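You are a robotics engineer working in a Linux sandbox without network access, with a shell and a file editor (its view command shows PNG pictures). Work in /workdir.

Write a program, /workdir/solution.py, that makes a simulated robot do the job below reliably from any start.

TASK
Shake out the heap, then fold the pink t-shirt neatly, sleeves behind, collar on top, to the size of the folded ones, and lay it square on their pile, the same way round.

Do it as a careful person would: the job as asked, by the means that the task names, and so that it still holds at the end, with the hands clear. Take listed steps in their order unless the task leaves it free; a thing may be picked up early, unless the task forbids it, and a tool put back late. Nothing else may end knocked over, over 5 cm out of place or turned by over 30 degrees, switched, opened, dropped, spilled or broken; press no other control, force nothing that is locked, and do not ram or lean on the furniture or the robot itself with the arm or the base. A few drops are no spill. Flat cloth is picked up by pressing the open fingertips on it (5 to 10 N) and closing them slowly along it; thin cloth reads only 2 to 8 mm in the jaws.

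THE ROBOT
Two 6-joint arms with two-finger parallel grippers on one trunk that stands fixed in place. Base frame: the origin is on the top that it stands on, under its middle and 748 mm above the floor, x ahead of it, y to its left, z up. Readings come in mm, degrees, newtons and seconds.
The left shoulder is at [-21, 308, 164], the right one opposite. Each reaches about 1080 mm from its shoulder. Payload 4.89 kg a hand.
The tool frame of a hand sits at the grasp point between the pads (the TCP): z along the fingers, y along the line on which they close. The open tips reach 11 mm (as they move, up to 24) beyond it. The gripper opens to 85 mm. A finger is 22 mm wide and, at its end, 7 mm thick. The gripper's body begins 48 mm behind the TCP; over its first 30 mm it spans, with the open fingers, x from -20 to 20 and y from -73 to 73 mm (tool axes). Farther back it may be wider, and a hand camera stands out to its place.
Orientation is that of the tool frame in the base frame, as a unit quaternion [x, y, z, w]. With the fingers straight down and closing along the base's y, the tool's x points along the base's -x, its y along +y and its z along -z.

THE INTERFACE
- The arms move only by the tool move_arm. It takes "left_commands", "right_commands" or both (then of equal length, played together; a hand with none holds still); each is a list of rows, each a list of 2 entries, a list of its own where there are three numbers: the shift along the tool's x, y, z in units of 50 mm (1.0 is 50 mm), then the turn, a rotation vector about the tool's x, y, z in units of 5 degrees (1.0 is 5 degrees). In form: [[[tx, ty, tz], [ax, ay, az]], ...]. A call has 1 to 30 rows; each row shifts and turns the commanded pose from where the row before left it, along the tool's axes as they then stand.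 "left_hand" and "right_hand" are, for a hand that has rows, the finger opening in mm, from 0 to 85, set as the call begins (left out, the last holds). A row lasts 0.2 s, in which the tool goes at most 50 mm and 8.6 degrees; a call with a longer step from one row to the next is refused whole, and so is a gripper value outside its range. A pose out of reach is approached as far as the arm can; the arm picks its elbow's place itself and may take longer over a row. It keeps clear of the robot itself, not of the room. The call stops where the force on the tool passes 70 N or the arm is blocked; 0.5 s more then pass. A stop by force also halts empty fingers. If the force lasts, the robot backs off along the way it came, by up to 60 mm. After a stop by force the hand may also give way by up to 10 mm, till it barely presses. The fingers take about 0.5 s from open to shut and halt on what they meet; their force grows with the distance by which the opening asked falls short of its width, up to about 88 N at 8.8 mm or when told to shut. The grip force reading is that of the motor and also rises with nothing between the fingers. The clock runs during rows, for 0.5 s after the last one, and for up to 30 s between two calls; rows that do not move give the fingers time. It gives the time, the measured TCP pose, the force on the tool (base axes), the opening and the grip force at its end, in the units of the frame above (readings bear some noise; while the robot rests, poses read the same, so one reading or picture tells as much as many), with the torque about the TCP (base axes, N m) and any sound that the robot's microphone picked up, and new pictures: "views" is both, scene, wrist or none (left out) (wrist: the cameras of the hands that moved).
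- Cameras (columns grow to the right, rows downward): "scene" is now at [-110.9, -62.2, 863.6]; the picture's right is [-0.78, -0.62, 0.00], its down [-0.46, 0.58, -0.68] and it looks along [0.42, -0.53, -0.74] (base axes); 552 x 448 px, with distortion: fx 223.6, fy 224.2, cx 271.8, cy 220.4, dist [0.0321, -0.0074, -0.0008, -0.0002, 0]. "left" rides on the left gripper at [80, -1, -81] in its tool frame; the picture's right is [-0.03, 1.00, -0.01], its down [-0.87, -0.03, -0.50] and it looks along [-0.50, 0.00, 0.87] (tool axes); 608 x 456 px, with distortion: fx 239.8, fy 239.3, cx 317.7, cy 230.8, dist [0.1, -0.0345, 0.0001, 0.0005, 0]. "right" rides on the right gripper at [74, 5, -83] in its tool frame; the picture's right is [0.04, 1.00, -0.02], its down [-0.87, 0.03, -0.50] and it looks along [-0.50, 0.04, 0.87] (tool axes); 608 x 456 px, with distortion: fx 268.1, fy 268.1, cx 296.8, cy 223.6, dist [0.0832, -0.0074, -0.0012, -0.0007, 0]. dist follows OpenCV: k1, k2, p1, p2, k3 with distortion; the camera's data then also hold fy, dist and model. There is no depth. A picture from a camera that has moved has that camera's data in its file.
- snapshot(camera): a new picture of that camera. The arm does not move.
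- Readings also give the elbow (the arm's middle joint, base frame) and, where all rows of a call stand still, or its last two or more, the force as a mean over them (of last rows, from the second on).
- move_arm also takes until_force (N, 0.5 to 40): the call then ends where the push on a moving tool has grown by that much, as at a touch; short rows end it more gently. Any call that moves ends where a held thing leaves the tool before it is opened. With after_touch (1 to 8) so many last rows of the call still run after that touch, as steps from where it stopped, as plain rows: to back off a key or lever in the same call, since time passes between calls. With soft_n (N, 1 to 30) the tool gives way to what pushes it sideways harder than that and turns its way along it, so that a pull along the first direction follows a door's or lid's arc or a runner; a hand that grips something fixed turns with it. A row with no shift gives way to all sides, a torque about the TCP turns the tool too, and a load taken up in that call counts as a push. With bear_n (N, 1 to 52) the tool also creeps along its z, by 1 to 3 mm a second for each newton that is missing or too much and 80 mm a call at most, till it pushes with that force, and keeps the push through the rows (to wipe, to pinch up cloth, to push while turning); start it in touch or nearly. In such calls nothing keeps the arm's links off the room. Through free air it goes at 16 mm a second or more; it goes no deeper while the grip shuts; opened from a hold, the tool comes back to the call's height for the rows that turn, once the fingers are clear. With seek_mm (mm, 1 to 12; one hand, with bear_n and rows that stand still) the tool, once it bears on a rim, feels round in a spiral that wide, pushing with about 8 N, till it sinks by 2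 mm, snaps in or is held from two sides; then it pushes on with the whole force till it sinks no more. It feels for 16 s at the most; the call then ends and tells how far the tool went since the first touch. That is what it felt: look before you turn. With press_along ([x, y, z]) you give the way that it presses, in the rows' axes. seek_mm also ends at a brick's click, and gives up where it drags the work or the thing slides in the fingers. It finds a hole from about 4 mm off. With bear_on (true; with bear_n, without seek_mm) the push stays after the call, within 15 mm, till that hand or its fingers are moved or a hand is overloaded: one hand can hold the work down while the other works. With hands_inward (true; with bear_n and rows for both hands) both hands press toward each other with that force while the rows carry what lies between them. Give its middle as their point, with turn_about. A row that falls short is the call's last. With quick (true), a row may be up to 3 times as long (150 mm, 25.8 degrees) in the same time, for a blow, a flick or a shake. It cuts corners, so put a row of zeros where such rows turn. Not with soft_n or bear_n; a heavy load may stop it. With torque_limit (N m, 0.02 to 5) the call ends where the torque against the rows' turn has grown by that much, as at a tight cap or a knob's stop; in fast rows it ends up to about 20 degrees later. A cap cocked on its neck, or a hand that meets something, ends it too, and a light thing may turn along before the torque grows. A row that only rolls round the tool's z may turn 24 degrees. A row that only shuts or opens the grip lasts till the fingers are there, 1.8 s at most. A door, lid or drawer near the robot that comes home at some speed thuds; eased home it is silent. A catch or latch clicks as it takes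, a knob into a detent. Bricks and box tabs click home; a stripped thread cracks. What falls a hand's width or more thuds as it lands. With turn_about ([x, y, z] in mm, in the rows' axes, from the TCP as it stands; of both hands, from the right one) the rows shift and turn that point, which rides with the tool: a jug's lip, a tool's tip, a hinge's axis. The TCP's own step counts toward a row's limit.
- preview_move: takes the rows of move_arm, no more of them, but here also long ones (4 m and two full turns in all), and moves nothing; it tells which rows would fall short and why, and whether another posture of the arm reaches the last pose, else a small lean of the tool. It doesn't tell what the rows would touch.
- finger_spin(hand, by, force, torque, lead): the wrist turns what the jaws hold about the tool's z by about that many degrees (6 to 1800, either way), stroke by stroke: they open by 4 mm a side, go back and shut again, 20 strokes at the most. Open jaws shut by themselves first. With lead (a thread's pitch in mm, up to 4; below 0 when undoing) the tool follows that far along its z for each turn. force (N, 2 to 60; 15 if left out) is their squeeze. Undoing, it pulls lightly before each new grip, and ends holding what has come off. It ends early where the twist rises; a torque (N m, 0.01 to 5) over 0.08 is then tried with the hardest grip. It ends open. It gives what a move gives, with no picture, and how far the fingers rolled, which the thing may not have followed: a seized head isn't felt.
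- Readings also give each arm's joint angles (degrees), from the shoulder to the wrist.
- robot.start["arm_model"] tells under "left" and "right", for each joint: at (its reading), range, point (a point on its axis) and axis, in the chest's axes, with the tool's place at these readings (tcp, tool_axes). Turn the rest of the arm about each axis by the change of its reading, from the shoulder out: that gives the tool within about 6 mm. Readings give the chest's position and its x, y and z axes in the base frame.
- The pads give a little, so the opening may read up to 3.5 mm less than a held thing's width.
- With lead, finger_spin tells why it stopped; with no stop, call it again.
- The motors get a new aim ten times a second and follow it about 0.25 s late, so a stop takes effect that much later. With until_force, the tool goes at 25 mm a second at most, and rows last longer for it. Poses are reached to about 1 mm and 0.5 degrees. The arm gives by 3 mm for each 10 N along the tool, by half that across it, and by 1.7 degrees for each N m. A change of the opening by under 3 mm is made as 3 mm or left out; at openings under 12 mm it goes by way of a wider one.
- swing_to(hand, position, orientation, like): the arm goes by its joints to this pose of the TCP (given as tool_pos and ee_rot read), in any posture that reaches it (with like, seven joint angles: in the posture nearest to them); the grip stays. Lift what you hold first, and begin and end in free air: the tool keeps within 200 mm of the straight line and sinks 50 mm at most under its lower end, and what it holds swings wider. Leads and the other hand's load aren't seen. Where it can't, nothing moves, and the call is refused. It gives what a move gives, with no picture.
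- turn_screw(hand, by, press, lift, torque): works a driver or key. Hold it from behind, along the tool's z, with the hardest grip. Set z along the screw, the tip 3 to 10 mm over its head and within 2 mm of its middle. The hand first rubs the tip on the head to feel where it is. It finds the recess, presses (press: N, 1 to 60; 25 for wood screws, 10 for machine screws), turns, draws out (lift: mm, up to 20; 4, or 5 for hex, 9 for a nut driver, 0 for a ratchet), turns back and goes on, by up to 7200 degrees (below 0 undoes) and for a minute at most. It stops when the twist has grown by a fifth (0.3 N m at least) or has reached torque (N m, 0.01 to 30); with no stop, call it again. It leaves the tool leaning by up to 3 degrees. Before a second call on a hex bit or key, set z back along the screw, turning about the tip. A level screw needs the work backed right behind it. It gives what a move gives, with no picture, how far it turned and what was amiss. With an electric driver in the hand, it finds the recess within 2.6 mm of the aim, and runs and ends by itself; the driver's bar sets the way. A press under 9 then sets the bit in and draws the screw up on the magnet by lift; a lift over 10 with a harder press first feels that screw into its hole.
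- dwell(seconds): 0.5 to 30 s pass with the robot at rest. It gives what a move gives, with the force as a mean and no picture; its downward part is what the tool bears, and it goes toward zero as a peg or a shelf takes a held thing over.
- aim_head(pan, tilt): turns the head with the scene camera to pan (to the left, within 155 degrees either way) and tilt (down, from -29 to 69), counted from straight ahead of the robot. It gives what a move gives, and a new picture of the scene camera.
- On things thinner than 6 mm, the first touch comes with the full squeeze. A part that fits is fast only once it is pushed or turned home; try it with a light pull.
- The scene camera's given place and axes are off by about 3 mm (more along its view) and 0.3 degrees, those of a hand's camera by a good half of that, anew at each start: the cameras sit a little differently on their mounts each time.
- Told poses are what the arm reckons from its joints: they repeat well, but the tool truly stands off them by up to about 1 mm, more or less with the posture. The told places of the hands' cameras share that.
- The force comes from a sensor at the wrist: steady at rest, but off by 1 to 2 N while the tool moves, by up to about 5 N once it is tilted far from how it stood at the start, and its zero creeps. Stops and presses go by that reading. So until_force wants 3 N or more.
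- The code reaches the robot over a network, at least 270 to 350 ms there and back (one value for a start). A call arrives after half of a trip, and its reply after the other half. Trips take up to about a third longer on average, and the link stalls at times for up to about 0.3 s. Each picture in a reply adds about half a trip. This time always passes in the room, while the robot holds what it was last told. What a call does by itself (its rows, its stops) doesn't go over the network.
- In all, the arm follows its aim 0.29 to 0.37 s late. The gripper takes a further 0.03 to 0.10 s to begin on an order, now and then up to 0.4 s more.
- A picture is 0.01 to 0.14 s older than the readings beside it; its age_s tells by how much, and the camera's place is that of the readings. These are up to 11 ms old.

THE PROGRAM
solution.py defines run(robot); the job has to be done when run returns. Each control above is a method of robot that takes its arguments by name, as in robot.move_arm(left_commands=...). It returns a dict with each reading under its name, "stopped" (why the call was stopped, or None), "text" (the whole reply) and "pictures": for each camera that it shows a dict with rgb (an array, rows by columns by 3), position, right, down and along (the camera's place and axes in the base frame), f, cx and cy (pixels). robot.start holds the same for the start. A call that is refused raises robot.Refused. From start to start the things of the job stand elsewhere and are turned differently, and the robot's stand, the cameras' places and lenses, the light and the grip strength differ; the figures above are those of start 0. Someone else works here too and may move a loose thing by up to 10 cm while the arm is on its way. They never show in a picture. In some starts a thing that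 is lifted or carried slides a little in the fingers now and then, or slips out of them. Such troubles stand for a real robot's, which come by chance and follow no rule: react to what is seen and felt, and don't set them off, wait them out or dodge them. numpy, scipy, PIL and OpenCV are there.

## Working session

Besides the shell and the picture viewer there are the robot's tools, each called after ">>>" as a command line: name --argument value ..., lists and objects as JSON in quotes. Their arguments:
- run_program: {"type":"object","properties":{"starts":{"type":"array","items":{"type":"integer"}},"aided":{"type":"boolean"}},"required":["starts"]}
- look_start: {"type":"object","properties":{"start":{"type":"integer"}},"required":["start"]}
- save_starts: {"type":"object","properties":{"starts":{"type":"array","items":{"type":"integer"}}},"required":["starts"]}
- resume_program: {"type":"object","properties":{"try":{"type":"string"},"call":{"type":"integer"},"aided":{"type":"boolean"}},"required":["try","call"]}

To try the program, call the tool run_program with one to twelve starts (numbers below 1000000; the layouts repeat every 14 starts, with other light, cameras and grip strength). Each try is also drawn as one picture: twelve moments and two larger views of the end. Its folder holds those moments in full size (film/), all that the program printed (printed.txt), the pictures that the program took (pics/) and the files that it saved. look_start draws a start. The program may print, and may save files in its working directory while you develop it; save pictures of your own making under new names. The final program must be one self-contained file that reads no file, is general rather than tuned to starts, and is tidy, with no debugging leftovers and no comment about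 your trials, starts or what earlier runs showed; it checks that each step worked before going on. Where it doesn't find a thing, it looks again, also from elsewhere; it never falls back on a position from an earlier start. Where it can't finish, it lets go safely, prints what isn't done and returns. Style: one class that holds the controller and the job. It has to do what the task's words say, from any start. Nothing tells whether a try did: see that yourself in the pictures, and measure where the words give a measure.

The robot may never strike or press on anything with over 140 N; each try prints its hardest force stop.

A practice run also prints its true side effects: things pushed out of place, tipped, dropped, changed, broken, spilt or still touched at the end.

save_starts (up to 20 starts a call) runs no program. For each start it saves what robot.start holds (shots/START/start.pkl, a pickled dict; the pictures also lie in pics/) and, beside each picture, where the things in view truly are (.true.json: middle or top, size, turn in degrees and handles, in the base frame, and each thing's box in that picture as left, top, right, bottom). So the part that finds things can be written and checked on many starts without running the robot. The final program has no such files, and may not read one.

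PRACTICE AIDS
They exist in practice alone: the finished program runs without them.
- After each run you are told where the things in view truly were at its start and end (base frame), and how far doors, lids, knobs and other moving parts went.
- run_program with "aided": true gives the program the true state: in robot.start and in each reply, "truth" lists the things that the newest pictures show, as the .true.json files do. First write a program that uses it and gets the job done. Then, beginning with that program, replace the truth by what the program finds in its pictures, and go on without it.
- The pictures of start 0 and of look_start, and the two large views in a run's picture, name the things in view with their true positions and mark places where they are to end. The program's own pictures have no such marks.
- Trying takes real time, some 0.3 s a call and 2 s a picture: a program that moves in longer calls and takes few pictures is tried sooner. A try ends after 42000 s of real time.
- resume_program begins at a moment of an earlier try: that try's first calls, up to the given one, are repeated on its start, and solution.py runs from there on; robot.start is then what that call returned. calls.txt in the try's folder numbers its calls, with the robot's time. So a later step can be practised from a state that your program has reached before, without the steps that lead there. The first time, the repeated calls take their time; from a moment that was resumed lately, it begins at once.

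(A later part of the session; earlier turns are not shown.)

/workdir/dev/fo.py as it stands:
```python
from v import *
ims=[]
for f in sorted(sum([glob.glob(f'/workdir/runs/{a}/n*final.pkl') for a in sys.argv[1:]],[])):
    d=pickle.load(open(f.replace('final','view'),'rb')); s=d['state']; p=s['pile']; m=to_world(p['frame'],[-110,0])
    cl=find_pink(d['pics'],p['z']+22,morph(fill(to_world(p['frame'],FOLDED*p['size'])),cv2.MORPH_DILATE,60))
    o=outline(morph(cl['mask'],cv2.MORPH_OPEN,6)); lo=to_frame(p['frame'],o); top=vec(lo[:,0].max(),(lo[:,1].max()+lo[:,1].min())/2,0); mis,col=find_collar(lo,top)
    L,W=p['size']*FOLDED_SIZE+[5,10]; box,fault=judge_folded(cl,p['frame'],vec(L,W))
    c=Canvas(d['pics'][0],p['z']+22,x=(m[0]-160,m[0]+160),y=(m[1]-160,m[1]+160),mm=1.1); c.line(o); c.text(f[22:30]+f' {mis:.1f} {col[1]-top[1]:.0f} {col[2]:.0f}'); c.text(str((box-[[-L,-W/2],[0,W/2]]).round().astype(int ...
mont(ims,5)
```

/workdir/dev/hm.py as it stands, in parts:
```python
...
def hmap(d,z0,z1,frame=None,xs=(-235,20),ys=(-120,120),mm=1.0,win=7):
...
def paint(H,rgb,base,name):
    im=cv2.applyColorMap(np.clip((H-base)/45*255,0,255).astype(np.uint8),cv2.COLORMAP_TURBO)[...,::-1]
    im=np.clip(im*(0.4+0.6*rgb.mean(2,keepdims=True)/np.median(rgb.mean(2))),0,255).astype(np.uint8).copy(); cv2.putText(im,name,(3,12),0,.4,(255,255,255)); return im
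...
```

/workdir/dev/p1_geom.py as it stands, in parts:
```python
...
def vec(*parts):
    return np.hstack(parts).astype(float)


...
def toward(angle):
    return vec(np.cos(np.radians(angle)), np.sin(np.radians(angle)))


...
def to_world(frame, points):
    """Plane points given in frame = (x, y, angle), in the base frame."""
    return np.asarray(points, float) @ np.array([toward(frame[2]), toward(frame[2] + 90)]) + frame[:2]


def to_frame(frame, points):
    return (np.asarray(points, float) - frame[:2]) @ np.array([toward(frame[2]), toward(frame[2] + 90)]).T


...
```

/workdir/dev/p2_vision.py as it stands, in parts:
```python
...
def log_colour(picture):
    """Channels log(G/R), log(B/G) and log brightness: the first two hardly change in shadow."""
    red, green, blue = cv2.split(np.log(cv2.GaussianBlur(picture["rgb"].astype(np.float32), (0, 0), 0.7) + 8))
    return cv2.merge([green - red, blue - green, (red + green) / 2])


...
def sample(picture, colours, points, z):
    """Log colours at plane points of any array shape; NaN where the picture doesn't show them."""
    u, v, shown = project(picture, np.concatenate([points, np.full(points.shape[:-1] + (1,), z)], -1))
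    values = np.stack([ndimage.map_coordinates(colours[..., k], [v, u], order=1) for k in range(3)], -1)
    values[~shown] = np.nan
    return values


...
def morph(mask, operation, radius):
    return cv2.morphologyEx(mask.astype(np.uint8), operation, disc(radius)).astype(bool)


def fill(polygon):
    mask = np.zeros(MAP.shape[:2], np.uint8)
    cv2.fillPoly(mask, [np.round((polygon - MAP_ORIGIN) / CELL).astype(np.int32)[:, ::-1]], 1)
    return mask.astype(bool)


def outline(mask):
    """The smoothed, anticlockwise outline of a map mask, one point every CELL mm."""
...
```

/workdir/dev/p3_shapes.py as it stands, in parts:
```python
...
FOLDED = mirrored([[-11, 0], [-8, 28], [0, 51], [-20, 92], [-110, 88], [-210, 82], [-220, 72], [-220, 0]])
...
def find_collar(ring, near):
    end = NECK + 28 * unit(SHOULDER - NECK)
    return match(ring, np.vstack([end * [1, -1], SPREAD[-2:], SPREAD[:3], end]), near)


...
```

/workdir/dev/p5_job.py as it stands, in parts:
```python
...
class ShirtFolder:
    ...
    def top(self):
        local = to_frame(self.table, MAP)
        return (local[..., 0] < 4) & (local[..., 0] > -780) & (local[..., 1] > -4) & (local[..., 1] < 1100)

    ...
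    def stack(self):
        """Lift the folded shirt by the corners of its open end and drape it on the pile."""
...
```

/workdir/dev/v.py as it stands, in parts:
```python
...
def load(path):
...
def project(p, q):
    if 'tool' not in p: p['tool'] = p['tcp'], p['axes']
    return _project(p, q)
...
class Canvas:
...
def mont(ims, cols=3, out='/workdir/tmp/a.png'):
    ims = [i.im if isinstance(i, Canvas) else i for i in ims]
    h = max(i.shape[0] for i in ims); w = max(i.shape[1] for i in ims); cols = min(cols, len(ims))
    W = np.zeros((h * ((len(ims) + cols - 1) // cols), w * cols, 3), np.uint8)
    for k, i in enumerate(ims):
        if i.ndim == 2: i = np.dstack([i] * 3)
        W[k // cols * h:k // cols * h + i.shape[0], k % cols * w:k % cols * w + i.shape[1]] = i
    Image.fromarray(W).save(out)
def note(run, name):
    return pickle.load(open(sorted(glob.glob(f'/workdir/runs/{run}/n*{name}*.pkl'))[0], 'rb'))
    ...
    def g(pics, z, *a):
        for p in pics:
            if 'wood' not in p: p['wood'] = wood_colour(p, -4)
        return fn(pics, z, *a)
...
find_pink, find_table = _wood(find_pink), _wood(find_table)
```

View /workdir/tmp/a.png

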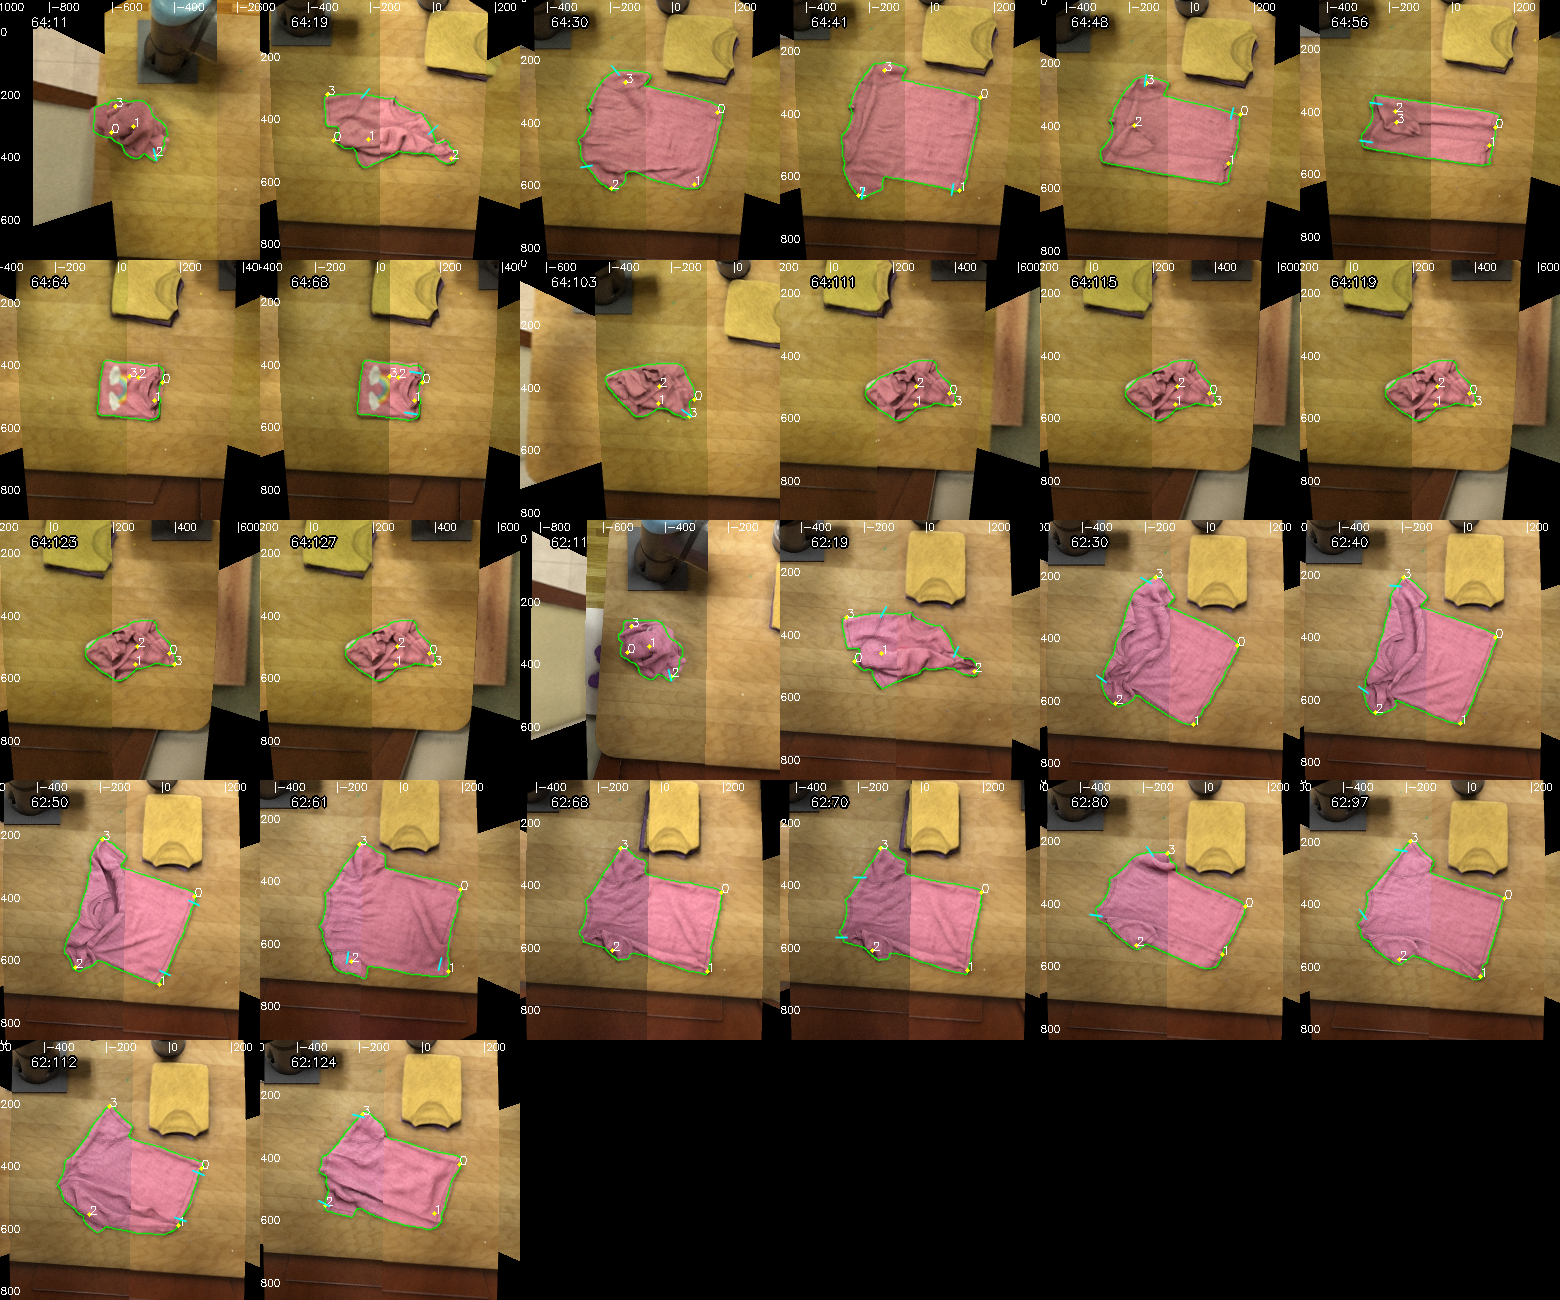

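```bash
cd /workdir/dev && sh() { awk -v a=$2 -v b=$3 '/^\[[0-9]+ t=/{n=substr($1,2)+0} n>=a&&n<=b' ../runs/$1/log.txt | cut -c1-170; }; sh 019_start64 105 111; echo; sh 019_start60 294 297; echo; sh 019_start62 63 67
```

```text
[105 t=360.6 real=3094] rows=19 {'right_hand': 85.0, 'views': 'wrist'} 
     right [477, -149, 117, -32, 0, 0] F [-0.1, -0.3, 0.3] gap 84.8 0.1 j [17, 6, 0, 115, 121, 90, 49]
      T c [402, -267, 12] own [[437, -125, 0], [449, -238, -4], [393, -234, 24], [491, -141, 1]] neck [374, -275, 49] open 0.26 top 55.0
NOTE 105 hover {'cloth': {'middle': [403, -255], 'area': 36380.0, 'print': 0.0, 'whole': True, 'confirmed': False}}
[106 t=363.0 real=3109] rows=6 {'right_hand': 40.0} 
     right [479, -149, 1, -32, 1, 2] F [0.0, -0.7, 0.1] gap 40.4 0.0 j [18, 18, 0, 121, 138, 91, 50]
      T c [402, -267, 12] own [[437, -125, 0], [449, -238, -4], [393, -234, 23], [493, -140, 0]] neck [374, -275, 49] open 0.26 top 55.0
[107 t=364.6 real=3134] rows=3 {'bear_n': 7.0} 
     right [479, -149, -2, -32, 1, 2] F [-1.5, -0.8, 8.0] gap 40.8 1.6 j [18, 19, 0, 121, 138, 91, 50]
      T c [402, -267, 11] own [[437, -125, -1], [449, -238, -4], [393, -234, 23], [493, -140, -1]] neck [374, -275, 49] open 0.26 top 55.0
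[108 t=370.5 real=3240] rows=1 {'right_hand': 0, 'bear_n': 7.0} 
     right [480, -149, 0, -32, 1, 2] F [-1.5, -1.0, 7.1] gap 3.6 19.0 j [18, 19, 0, 121, 138, 92, 50]
      T c [408, -256, 11] own [[440, -116, -3], [455, -231, -4], [401, -223, 22], [486, -152, 2]] neck [382, -264, 48] open 0.25 top 53.0
[109 t=374.9 real=3314] rows=17 {'views': 'wrist'} 
     right [542, 382, 14, -32, -4, -7] F [-0.7, -0.2, 0.8] gap 3.6 18.9 j [50, 71, 0, 25, 103, 89, 82]
      T c [511, 247, 12] own [[519, 383, -3], [554, 275, -4], [496, 280, 25], [548, 379, 17]] neck [486, 237, 50] open 0.25 top 54.0
[110 t=377.9 real=3343] rows=8 {'right_hand': 30.0} 
     right [550, 427, 130, -32, -10, -17] F [-0.3, 1.1, 0.3] gap 29.5 0.0 j [51, 68, 0, 19, 106, 88, 84]
      T c [511, 247, 12] own [[519, 383, -3], [554, 274, -4], [496, 279, 25], [554, 398, 3]] neck [485, 236, 49] open 0.25 top 54.0
[111 t=383.1 real=3348] rows=19 {'left_hand': 85.0, 'right_hand': 85.0, 'views': 'wrist'} 
     left [515, 304, 431, -90, 0, 0] F [-0.6, 0.4, 0.9] gap 85.2 0.0 j [-2, -4, 0, 78, 74, 90, -93]
     right [515, 3, 429, 90, 0, 0] F [-0.5, -0.2, -0.2] gap 85.2 0.0 j [30, 18, 0, 53, 72, 90, -60]
      T c [511, 247, 12] own [[519, 383, -3], [554, 274, -4], [496, 279, 25], [554, 398, 3]] neck [485, 236, 49] open 0.25 top 54.0
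NOTE 111 look {'cloth': {'middle': [509, 259], 'area': 34264.0, 'print': 0.0, 'whole': True}}
NOTE 111 sleeve {'misfit': 11.79, 'frame': [582, 145, -17]}

[294 t=1117.7 real=8837] rows=1 {'left_hand': 0, 'right_hand': 0, 'bear_n': 7.0} 
     left [295, -199, 6, -14, -11, -3] F [0.4, 0.1, 7.4] gap 1.5 4.4 j [62, 35, 0, 95, 133, 101, 48]
     right [425, -229, 5, 167, 8, -8] F [-0.1, 0.6, 8.2] gap 3.7 58.5 j [3, 9, 0, 132, 133, 82, -164]
      T c [400, -51, 7] own [[409, 173, 21], [484, 137, 22], [325, -145, 12], [424, -158, 22]] neck [350, -227, 10] open 0.51 top 24.0
[295 t=1121.0 real=8881] rows=17 {'views': 'wrist'} STOP stopped in row 12 (left hand): the held thing left the tool; the commanded pose is now the measured one
     left [350, 49, 117, -13, -5, 23] F [1.1, -0.2, 1.0] gap 0.7 0.0 j [24, -6, 0, 136, 144, 71, 13]
     right [484, 16, 115, 167, 12, 14] F [-1.0, 0.3, 0.7] gap 3.3 59.0 j [35, 30, 0, 79, 92, 94, -131]
     TEXT stopped in row 12 (left hand): the held thing left the tool; the commanded pose is now the measured one
      T c [418, 18, 27] own [[409, 174, 21], [483, 137, 22], [403, 27, 25], [399, 1, 5]] neck [423, 11, 98] open 0.31 top 131.0
NOTE 295 MISHAP {'what': 'stopped in row 12 (left hand): the held thing left the tool; the commanded pose is now the measured one'}
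[296 t=1127.7 real=8962] rows=30 {'views': 'wrist'} 
     left [298, -96, 171, -13, 0, 0] F [-0.4, -0.1, 1.1] gap 0.7 0.0 j [52, 12, 0, 99, 111, 90, 38]
     right [429, -136, 162, 167, 0, 0] F [0.1, -0.5, 0.2] gap 3.3 59.0 j [21, -1, 0, 116, 114, 90, -146]
     TEXT left hand out of reach, approached as far as the arm can: row 26 (row 26: the arm would meet the other arm; short by 11.0 mm and 0.0 degrees)
      T c [453, -28, 38] own [[450, 23, 1], [493, 154, 30], [347, -84, 78], [377, -1, 1]] neck [397, -146, 120] open 0.27 top 174.0
[297 t=1130.1 real=8986] rows=4 {'left_hand': 40.0, 'right_hand': 40.0} 
     left [297, -96, 171, -13, 0, 0] F [-0.3, 0.0, 1.0] gap 40.0 0.1 j [52, 12, 0, 100, 111, 90, 38]
     right [429, -136, 162, 167, 0, 0] F [-0.3, -0.5, 0.3] gap 40.3 0.0 j [21, -2, 0, 116, 115, 90, -146]
      T c [456, -42, 15] own [[450, 23, 1], [494, 152, 32], [351, -142, 3], [377, -1, 1]] neck [385, -210, 4] open 0.36 top 43.0

[63 t=222.4 real=1715] rows=6 {'left_hand': 40.0, 'right_hand': 40.0} 
     left [663, 131, -2, -100, 2, -1] F [-0.6, 0.1, 0.4] gap 39.9 0.1 j [14, 37, 0, 91, 125, 90, -86]
     right [642, -166, -2, -100, 3, -1] F [-0.6, 0.3, 0.5] gap 40.5 0.2 j [11, 33, 0, 97, 128, 89, 111]
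      T c [518, -44, -3] own [[425, 197, -3], [688, 158, -6], [654, -153, -7], [279, -126, 4]] neck [489, -235, -6] open 0.91 top 23.0
[64 t=223.9 real=1736] rows=3 {'bear_n': 7.0} 
     left [663, 131, -5, -100, 2, -1] F [-0.5, -0.3, 7.8] gap 39.9 0.0 j [14, 37, 0, 91, 126, 90, -86]
     right [643, -166, -4, -100, 2, -1] F [-1.2, -1.4, 5.8] gap 40.5 0.5 j [11, 33, 0, 98, 129, 89, 111]
      T c [518, -44, -3] own [[425, 197, -3], [688, 158, -6], [654, -153, -7], [279, -126, 4]] neck [489, -235, -6] open 0.91 top 23.0
[65 t=229.8 real=1842] rows=1 {'left_hand': 0, 'right_hand': 0, 'bear_n': 7.0} 
     left [663, 131, -4, -100, 2, 0] F [-2.2, 1.0, 7.6] gap 2.7 42.4 j [14, 37, 0, 91, 126, 90, -86]
     right [643, -166, -3, -100, 2, -1] F [0.2, 1.0, 8.1] gap 3.6 22.6 j [11, 33, 0, 97, 128, 89, 111]
      T c [523, -45, -3] own [[423, 195, -2], [684, 155, -6], [648, -150, -7], [281, -126, 6]] neck [500, -237, -6] open 0.88 top 23.0
[66 t=232.1 real=1887] rows=7 {'views': 'wrist'} 
     left [645, 134, 12, -100, -39, 7] F [0.2, -1.2, 0.0] gap 2.7 41.1 j [16, 35, 0, 122, 196, 94, -86]
     right [561, -151, 11, -100, -39, 7] F [0.3, -1.4, -0.2] gap 3.6 22.1 j [24, 31, 0, 130, 195, 111, 118]
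      T c [509, -44, 1] own [[423, 195, -2], [671, 154, -3], [601, -148, -3], [281, -126, 6]] neck [498, -238, -6] open 0.76 top 41.0
[67 t=235.3 real=1918] rows=8 {'left_hand': 30.0, 'right_hand': 30.0} 
     left [601, 142, 129, -100, -20, 4] F [-1.4, -1.2, 0.0] gap 30.0 0.1 j [15, 13, 0, 114, 147, 92, -85]
     right [518, -143, 129, -100, -20, 4] F [-0.2, -0.4, -1.0] gap 29.7 0.0 j [22, 6, 0, 122, 145, 101, 120]
      T c [510, -44, -1] own [[423, 195, -2], [673, 150, -6], [607, -152, -3], [281, -126, 6]] neck [498, -238, -6] open 0.78 top 31.0
```

```bash
cd /workdir/dev && python3 fo.py '019*'
```

```text
(no output)
```

View /workdir/tmp/a.png

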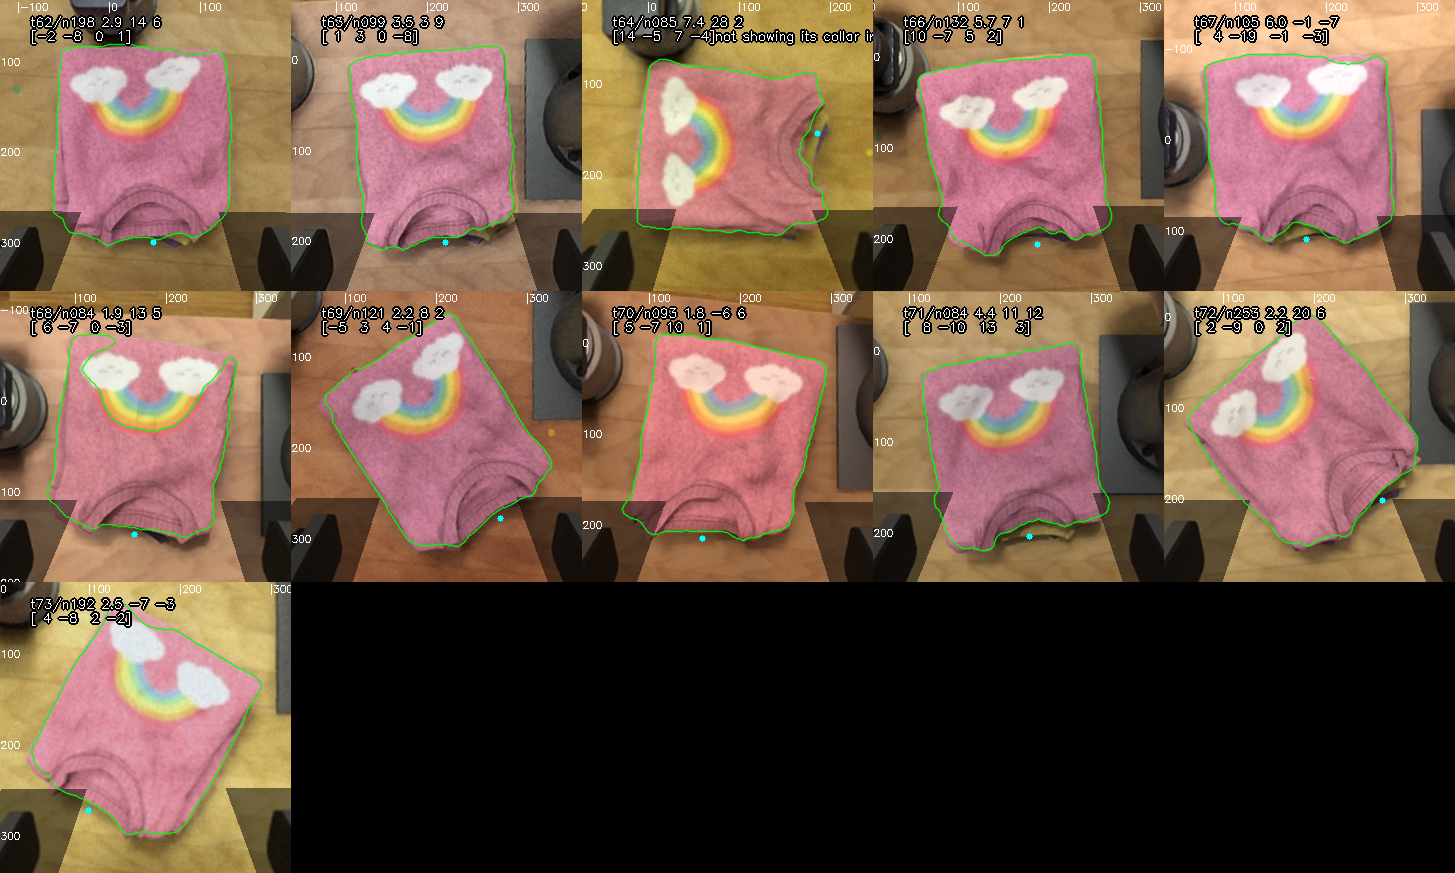

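```bash
cd /workdir/dev && cat > sh.sh <<'E'
#!/bin/bash
awk -v a=$2 -v b=$3 '/^\[[0-9]+ t=/{n=substr($1,2)+0} n>=a&&n<=b' /workdir/runs/$1/log.txt | sed 's/ j \[.*//' | cut -c1-170
E
chmod +x sh.sh; ./sh.sh 019_start62 54 61 | grep -v NOTE; python3 - <<'E'
from v import *
import re
for r in ('019_start62','018_start48'):
    s=note(r,'look')['state']; print(s['place'],s['table'])
G=[]
for f in sorted(glob.glob('/workdir/runs/01[6-9]*/log.txt')):
    L=open(f).read().split('\n')
    for i,l in enumerate(L):
        if "_hand': 0," in l and 'bear' in l:
            for x in L[i+1:i+3]:
                m=re.search(r'(left|right) .* gap ([\d.]+) ([\d.]+)',x)
                if m: G.append((float(m.group(3)),float(m.group(2)),f[14:25],l[:5]))
G.sort(); print(len(G),G[:25]); print(np.percentile([g[0] for g in G],[5,10,25,50,75]))
E
```

```text
[54 t=186.3 real=1410] rows=3 {'bear_n': 7.0} 
     left [416, 102, -7, -22, 1, 2] F [-1.6, 0.6, 6.2] gap 40.8 0.1
     right [641, 10, -7, -22, 1, 2] F [0.3, 0.5, 7.2] gap 39.9 1.2
      T c [459, -137, 0] own [[395, 105, -6], [674, -8, 4], [623, -276, 7], [211, -191, 8]] neck [443, -180, -1] open 0.78 top 37.0
[55 t=187.8 real=1431] rows=1 {'left_hand': 0, 'right_hand': 0, 'bear_n': 7.0} 
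     left [417, 102, -5, -22, 1, 2] F [0.5, -1.6, 8.0] gap 2.1 89.7
     right [641, 9, -5, -22, 0, 2] F [-1.4, -1.8, 9.3] gap 1.5 89.1
      T c [462, -124, -1] own [[399, 111, -7], [675, 8, 5], [633, -255, 7], [207, -157, 7]] neck [443, -176, -2] open 0.78 top 36.0
[56 t=191.3 real=1502] rows=13 {'views': 'wrist'} 
     left [333, -86, 481, -18, 0, 0] F [0.0, 0.5, -0.4] gap 2.1 89.5
     right [558, -159, 480, -18, 0, 0] F [-0.1, 0.3, -0.5] gap 1.5 90.4
      T c [442, -134, 258] own [[315, -79, 479], [564, -150, 481], [619, -150, 135], [269, -141, 127]] neck [433, -167, 72] open 0.19 top 494.0
[57 t=193.0 real=1526] rows=2 {'until_force': 5, 'views': 'wrist'} 
     left [327, -82, 484, -18, 0, 0] F [0.4, -0.5, -0.7] gap 2.1 89.8
     right [563, -159, 485, -18, 0, 0] F [-0.8, 0.3, -0.3] gap 1.5 89.3
      T c [445, -122, 263] own [[308, -75, 481], [569, -150, 486], [628, -151, 141], [267, -98, 126]] neck [439, -150, 77] open 0.17 top 499.0
[58 t=195.8 real=1567] rows=8 {'quick': True} 
     left [326, -82, 484, -18, 0, 0] F [0.3, 0.2, -1.0] gap 2.1 89.7
     right [563, -161, 484, -18, 0, 0] F [-0.2, 0.9, -1.4] gap 1.5 89.6
      T c [444, -123, 263] own [[307, -75, 482], [569, -152, 486], [617, -141, 139], [266, -111, 127]] neck [439, -148, 76] open 0.16 top 499.0
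[59 t=201.9 real=1638] rows=26 {'views': 'wrist'} 
     left [388, 118, 8, -18, 0, 0] F [0.3, -1.4, 0.3] gap 2.1 89.4
     right [627, 40, 8, -18, 0, 0] F [-0.9, 1.0, -0.3] gap 1.5 89.6
      T c [441, -124, -1] own [[370, 125, 6], [635, 50, 8], [572, -252, -7], [209, -184, 4]] neck [388, -310, -6] open 0.88 top 27.0
[60 t=204.9 real=1675] rows=8 {'left_hand': 30.0, 'right_hand': 30.0} 
     left [404, 159, 123, -18, 0, 0] F [-0.4, -0.3, 0.2] gap 30.0 0.0
     right [642, 81, 123, -18, 0, 0] F [-0.7, 0.2, -0.3] gap 29.7 0.1
      T c [494, -72, 8] own [[410, 172, -3], [655, 102, 121], [630, -187, -7], [254, -144, 4]] neck [458, -261, -6] open 0.87 top 135.0
[61 t=209.8 real=1692] rows=17 {'left_hand': 85.0, 'right_hand': 85.0, 'views': 'wrist'} 
     left [446, 34, 429, -90, 0, 0] F [0.0, 0.5, -0.6] gap 85.2 0.1
     right [446, -266, 429, 90, 0, 0] F [0.1, 0.8, 0.0] gap 85.2 0.0
      T c [518, -44, -2] own [[425, 197, -3], [687, 158, -6], [655, -153, -7], [279, -126, 4]] neck [489, -235, -6] open 0.91 top 23.0
[ 380. -320. -108.] [ 692.8 -622.6   -3.8]
[ 380. -320. -108.] [ 689.2 -624.    -4.5]
1004 [(2.1, 22.5, '017_start39', '[261 '), (4.2, 5.2, '016_start33', '[16 t'), (4.3, 4.3, '017_start46', '[141 '), (4.4, 1.5, '019_start60', '[294 '), (4.5, 11.5, '017_start39', '[72 t'), (5.1, 3.7, '016_start29', '[15 t'), (5.7, 6.8, '017_start47', '[60 t'), (6.1, 5.9, '018_start56', '[72 t'), (6.4, 3.3, '017_start46', '[16 t'), (6.4, 4.0, '017_start46', '[64 t'), (6.6, 7.2, '017_start43', '[60 t'), (6.7, 4.8, '017_start37', '[104 '), (6.8, 6.5, '017_start47', '[163 '), (7.0, 2.6, '017_start46', '[173 '), (7.2, 6.9, '017_start46', '[73 t'), (7.3, 6.8, '017_start39', '[332 '), (7.6, 3.1, '018_start55', '[136 '), (7.7, 4.0, '017_start35', '[59 t'), (7.8, 5.2, '016_start25', '[103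 '), (7.8, 6.9, '017_start38', '[35 t'), (7.8, 7.5, '017_start39', '[162 '), (7.8, 16.5, '017_start39', '[72 t'), (8.0, 3.8, '018_start50', '[17 t'), (8.0, 4.8, '016_start20', '[61 t'), (8.3, 4.3, '017_start47', '[15 t')]
[12.7 21.7 31.8 49.7 67.7]
```

```bash
cd /workdir/dev && python3 - <<'E'
from hm import *
ims=[]
for r in sorted(glob.glob('/workdir/runs/019*')):
    if r[-2:] in ('60','64'): continue
    out=[r[-2:]]
    for f in sorted(glob.glob(r+'/n*view.pkl'))[-2:]:
        d=pickle.load(open(f,'rb')); H,rgb=hmap(d,32,87); h=H[35:200,50:190]-37; t=[t for t in d['truth'] if 'pink' in t['name']][0]
        out+=[np.percentile(h,[5,50,95]),'sd',h.std().round(1),'top',round(t['top_z']-d['state']['floor']),'mid',round(t['centre'][2]-d['state']['floor']),'|']; ims.append(np.vstack([paint(H,rgb,37,r[-7:]),rgb]))
    print(*out)
mont(ims,8)
E
```

```text
62 [14.5 28.  41.5] sd 7.6 top 83 mid 52 | [16.  26.5 37. ] sd 5.8 top 73 mid 50 |
63 [22.  31.  38.5] sd 6.0 top 72 mid 51 | [22.  31.  38.5] sd 6.2 top 72 mid 51 |
66 [19.  26.5 38.5] sd 5.8 top 76 mid 52 | [19.  26.5 38.5] sd 5.8 top 75 mid 52 |
67 [19. 28. 43.] sd 7.9 top 78 mid 51 | [19.  26.5 41.5] sd 7.3 top 78 mid 51 |
68 [20.5 32.5 38.5] sd 6.5 top 75 mid 52 | [19. 31. 37.] sd 5.7 top 74 mid 51 |
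69 [20.5 29.5 38.5] sd 5.1 top 77 mid 52 | [22.  29.5 37. ] sd 4.9 top 75 mid 51 |
70 [20.5 32.5 41.5] sd 6.6 top 76 mid 51 | [20.5 29.5 38.5] sd 5.1 top 74 mid 51 |
71 [14.5 22.  32.5] sd 5.8 top 75 mid 49 | [13. 22. 31.] sd 5.5 top 73 mid 49 |
72 [13. 28. 37.] sd 7.3 top 74 mid 50 | [13. 28. 37.] sd 7.1 top 73 mid 50 |
73 [20.5 32.5 38.5] sd 5.3 top 72 mid 50 | [17.5 26.5 32.5] sd 4.4 top 68 mid 49 |
```

View /workdir/tmp/a.png

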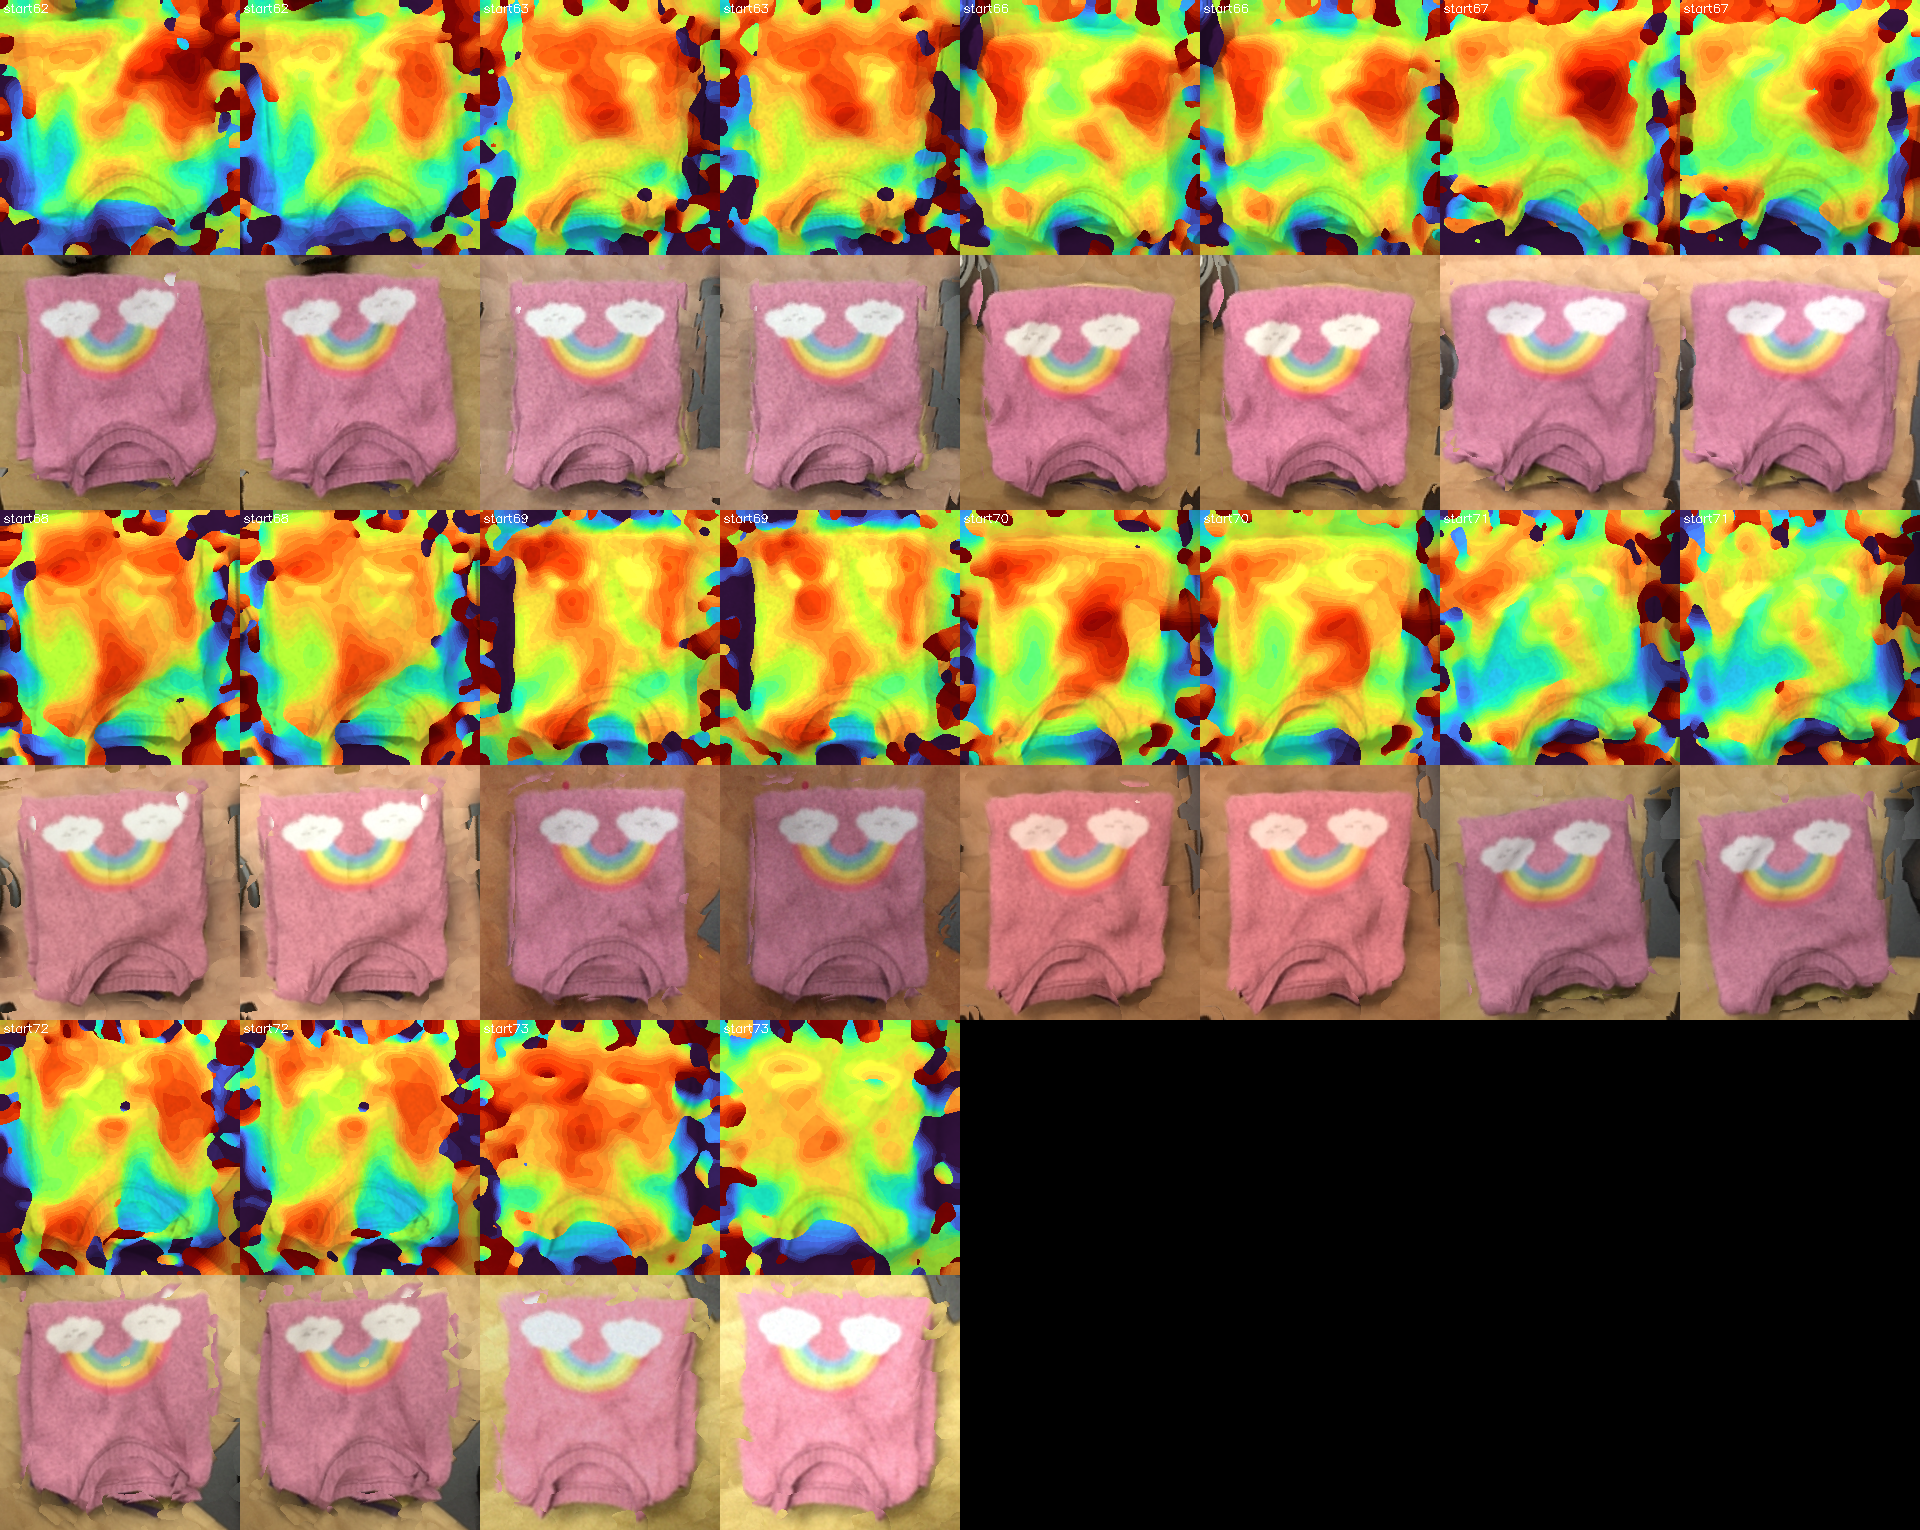

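```bash
cd /workdir/dev && cat > cb.py <<'E'
from v import *
def band_scan(pics,z,top):
    arcs = np.arange(44.0, 80, 2)[:, None, None] * np.array([toward(a) for a in range(115, 246, 5)]) * [1, 0.85]
    sh = np.stack(np.meshgrid(np.arange(-24, 13, 4), np.arange(-44, 45, 4), indexing='ij'), -1)
    S=0
    for p in pics:
        light=sample(p,log_colour(p),to_world(top,arcs+sh[:,:,None,None]),z)[...,2]
        r=np.nan_to_num(light[:,:,4:]+light[:,:,:-4]-2*light[:,:,2:-2])
        r=ndimage.uniform_filter1d(np.clip(r,-0.15,0.15),5,axis=-1)
        S=S+np.abs(r).mean(axis=(2,3))/len(pics)
    S=ndimage.gaussian_filter(S,1,mode='nearest'); i,j=np.unravel_index(np.argmax(S),S.shape)
    return sh[i,j],S.max(),S
ims=[];E=[]
fs=[sorted(glob.glob(r+'/n*view.pkl'))[-1] for r in sorted(glob.glob('/workdir/runs/016*')) if len(glob.glob(r+'/n*view.pkl'))>2]+[f.replace('final','view') for f in sorted(glob.glob('/workdir/runs/01[789]*/n*final.pkl'))]
for f in fs:
    d=pickle.load(open(f,'rb')); s=d['state']; p=s['pile']
    cl=find_pink(d['pics'],p['z']+22,morph(fill(to_world(p['frame'],FOLDED*p['size'])),cv2.MORPH_DILATE,60))
    if not cl: continue
    o=outline(morph(cl['mask'],cv2.MORPH_OPEN,6)); lo=to_frame(p['frame'],o); top=vec(lo[:,0].max(),(lo[:,1].max()+lo[:,1].min())/2,0); mis,col=find_collar(lo,top)
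    T=vec(to_world(p['frame'],top[:2]),p['frame'][2]); b,sc,S=band_scan(d['pics'],p['z']+36,T)
    t=[to_frame(T,t['neck'][:2]) for t in d['truth'] or [] if 'pink' in t['name']]
    if t: E.append([t[0][1],col[1]-top[1],b[1]])
    G=to_world(T,np.stack(np.meshgrid(np.arange(-100,25,1.),np.arange(-100,100,1.),indexing='ij'),-1)); u,v,_=project(d['pics'][1],np.dstack([G,np.full(G.shape[:2],p['z']+36)])); im=cv2.remap(d['pics'][1]['rgb'],u,v,cv2.INTER_CUBIC)
    for q,c in [(b,(0,255,0)),(col[:2]-top[:2],(0,255,255))]+[(x,(255,255,0)) for x in t]: cv2.circle(im,(int(q[1]+100),int(q[0]+100)),3,c,-1)
    cv2.putText(im,f'{f[23:25]} m{mis:.1f} b{1000*sc:.0f} {b[1]}',(2,12),0,.45,(0,0,0)); ims.append(im)
mont(ims,8); E=np.array(E); print((E[:,1:]-E[:,:1]).mean(0),(E[:,1:]-E[:,:1]).std(0),E[:,0].round())
E
python3 cb.py
```

```text
[2.4 2. ] [5.9 4.6] [  5.   3. -15.  -7.   4.   2.   7.   0.  -1.  -1.   3. -21.  13.  -4. -21.   8.  -0.   4.  -3.  13.   1.   6.  18.  -2.  18.   3.  -8.   5.  16.  -0.]
```

View /workdir/tmp/a.png

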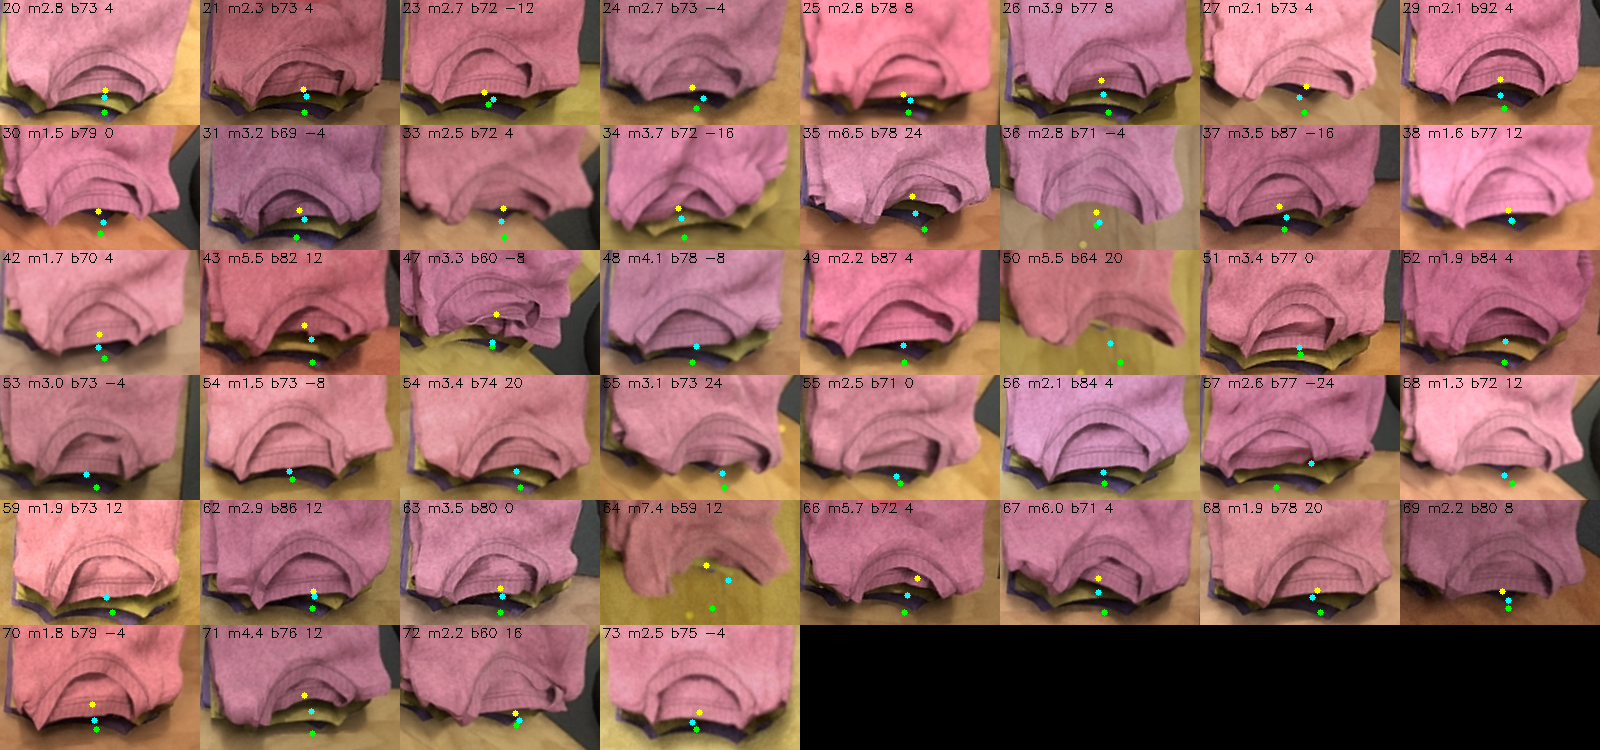

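```bash
cd /workdir/dev && python3 co2.py '019*' '017*' | cut -c1-100; python3 co.py '019*' | cut -c1-200
```

```text
01734 |  -3   -1 |  74   77   74 |  75   76 ,  94   96   94 turn   2 |  86   85 ,  93   92
01735 |  -1    3 |  93   97   95 |  90   92 ,  80   85   87 turn   0 |  77   74 , 110  108
01736 |  -2   -0 |  81   80   85 |  81   72 ,  91   94  101 turn   3 | 102   98 ,  77   74
01737 |  -2    1 |  80   83   86 |  79   80 ,  88   97   98 turn   2 |  78   79 , 104  103
01738 |   1    1 |  90   90   88 |  92   87 ,  87   98   95 turn   1 |  99   98 ,  87   88
01739 |  -7    2 |  85   90   92 |  82   83 ,  88   93   96 turn   0 |  74   74 , 107  106
01739 |  -2   -1 |  83   83   80 |  80   69 , 103  109  116 turn   7 | 109  109 ,  71   46
01739 |  -0    3 |  92   91   92 |  92   89 ,  85   89   91 turn   1 |  79   83 , 100   98
01742 |  -2   -3 |  86   85   83 |  83   79 ,  91   97  102 turn   2 | 107  108 ,  71   72
01743 |  -5   -1 |  85   92   87 |  84   87 ,  88   93   98 turn   2 |  78   79 , 104  103
01746 |  -4   -1 |  88   98   96 |  83   90 ,  87   89   90 turn   3 |  89   95 ,  83   87
01747 |  -2   -2 |  82   93   96 |  81   83 ,  90   95   95 turn   0 |  95  103 ,  80   86
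01747 |  -5   -5 |  82   86   78 |  86   88 ,  91   91   90 turn   3 |  90   96 ,  83   88
01960 |  -4   -2 |  92   93   94 |  92   94 ,  81   81   80 turn  -1 |  76   76 , 104  104
01962 |  17   10 |  88   90   93 |  87   80 ,  93   97  104 turn   2 |  99   94 , 101   95
01963 |  -3   -1 |  80   77   78 |  83   81 ,  87   87   90 turn   1 |  67   66 , 105  105
01964 |  -3    6 |  88   90   90 |  90   88 ,  84   88   92 turn   4 |  75   74 , 105  103
01966 |  -9    3 |  97  100   95 | 108  109 ,  79   81   80 turn   2 |  83   89 , 100  105
01967 |   2   -4 | 102  108   95 | 101  102 ,  87   90   93 turn   6 | 113  115 ,  83   84
01968 |  -3    2 |  87   95   93 |  84   90 ,  85   91   92 turn  -2 |  78   77 , 104  106
01969 |  -3    2 |  92   92   92 |  88   86 ,  81   89   88 turn   0 |  64   64 , 113  115
01970 |  -2    3 |  87   88   85 |  88   87 ,  95   93   86 turn   0 |  74   79 , 101  105
01971 |  -2    3 |  86   86   89 |  86   86 ,  85   85   86 turn   0 |  73   72 ,  99   98
01972 |   1    3 |  99   99   99 |  97   98 ,  88   88   85 turn   2 | 121  125 ,  60   64
01972 |  -1    1 | 100  100  100 | 100   94 ,  87   89   98 turn   1 |  80   79 , 106  105
01973 |   5    4 |  92  101   99 |  95  102 ,  78   80   84 turn   4 |  77   75 , 113  110
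start60 vis [-11 2] | [94 94 96]  c0 7 2 | [94 96 96] [-79 -79 -79] c1 5 2 | pk [105 104 -74 -77]
start62 vis [ 14 -31] | [90 92 95]  c2 7 2 | [89 84 75] [ -91 -94 -101] c2 5 2 | pk [115 112 -85 -76]
start63 vis [-10 3] | [80 77 77]  c1 8 -0 | [82 78 76] [-89 -88 -92] c1 4 -2 | pk [ 90 92 -82 -78]
start64 vis [-20 10] | [89 93 84]  c4 9 2 | [89 88 76] [-86 -89 -92] c4 0 -1 | pk [ 99 104 -81 -72]
start66 vis [-16 10] | [112 113 103]  c2 0 14 | [118 119 93] [-71 -71 -72] c1 6 9 | pk [116 123 -69 -70]
start67 vis [-14 -19] | [112 118 97]  c3 7 9 | [111 113 92] [-78 -80 -82] c3 7 10 | pk [107 120 -89 -81]
start68 vis [-14 3] | [89 97 94]  c1 8 2 | [89 95 90] [-81 -86 -88] c2 1 5 | pk [107 104 -76 -78]
start69 vis [-11 7] | [89 90 89]  c1 9 -2 | [91 88 83] [-79 -86 -86] c2 4 2 | pk [ 97 99 -80 -80]
start70 vis [-11 3] | [88 88 86]  c1 6 1 | [87 86 81] [-95 -94 -87] c0 8 -1 | pk [ 82 86 -95 -99]
start71 vis [-18 11] | [86 85 89]  c1 6 -1 | [85 84 84] [-85 -86 -87] c1 3 -1 | pk [ 96 94 -77 -75]
start72 vis [-24 3] | [95 95 95]  c2 3 -4 | [94 97 90] [-90 -91 -87] c2 9 -3 | pk [ 94 102 -87 -87]
start73 vis [-21 -9] | [ 91 100 97]  c1 4 -1 | [92 99 97] [-81 -82 -86] c1 4 -3 | pk [ 98 102 -93 -83]
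```

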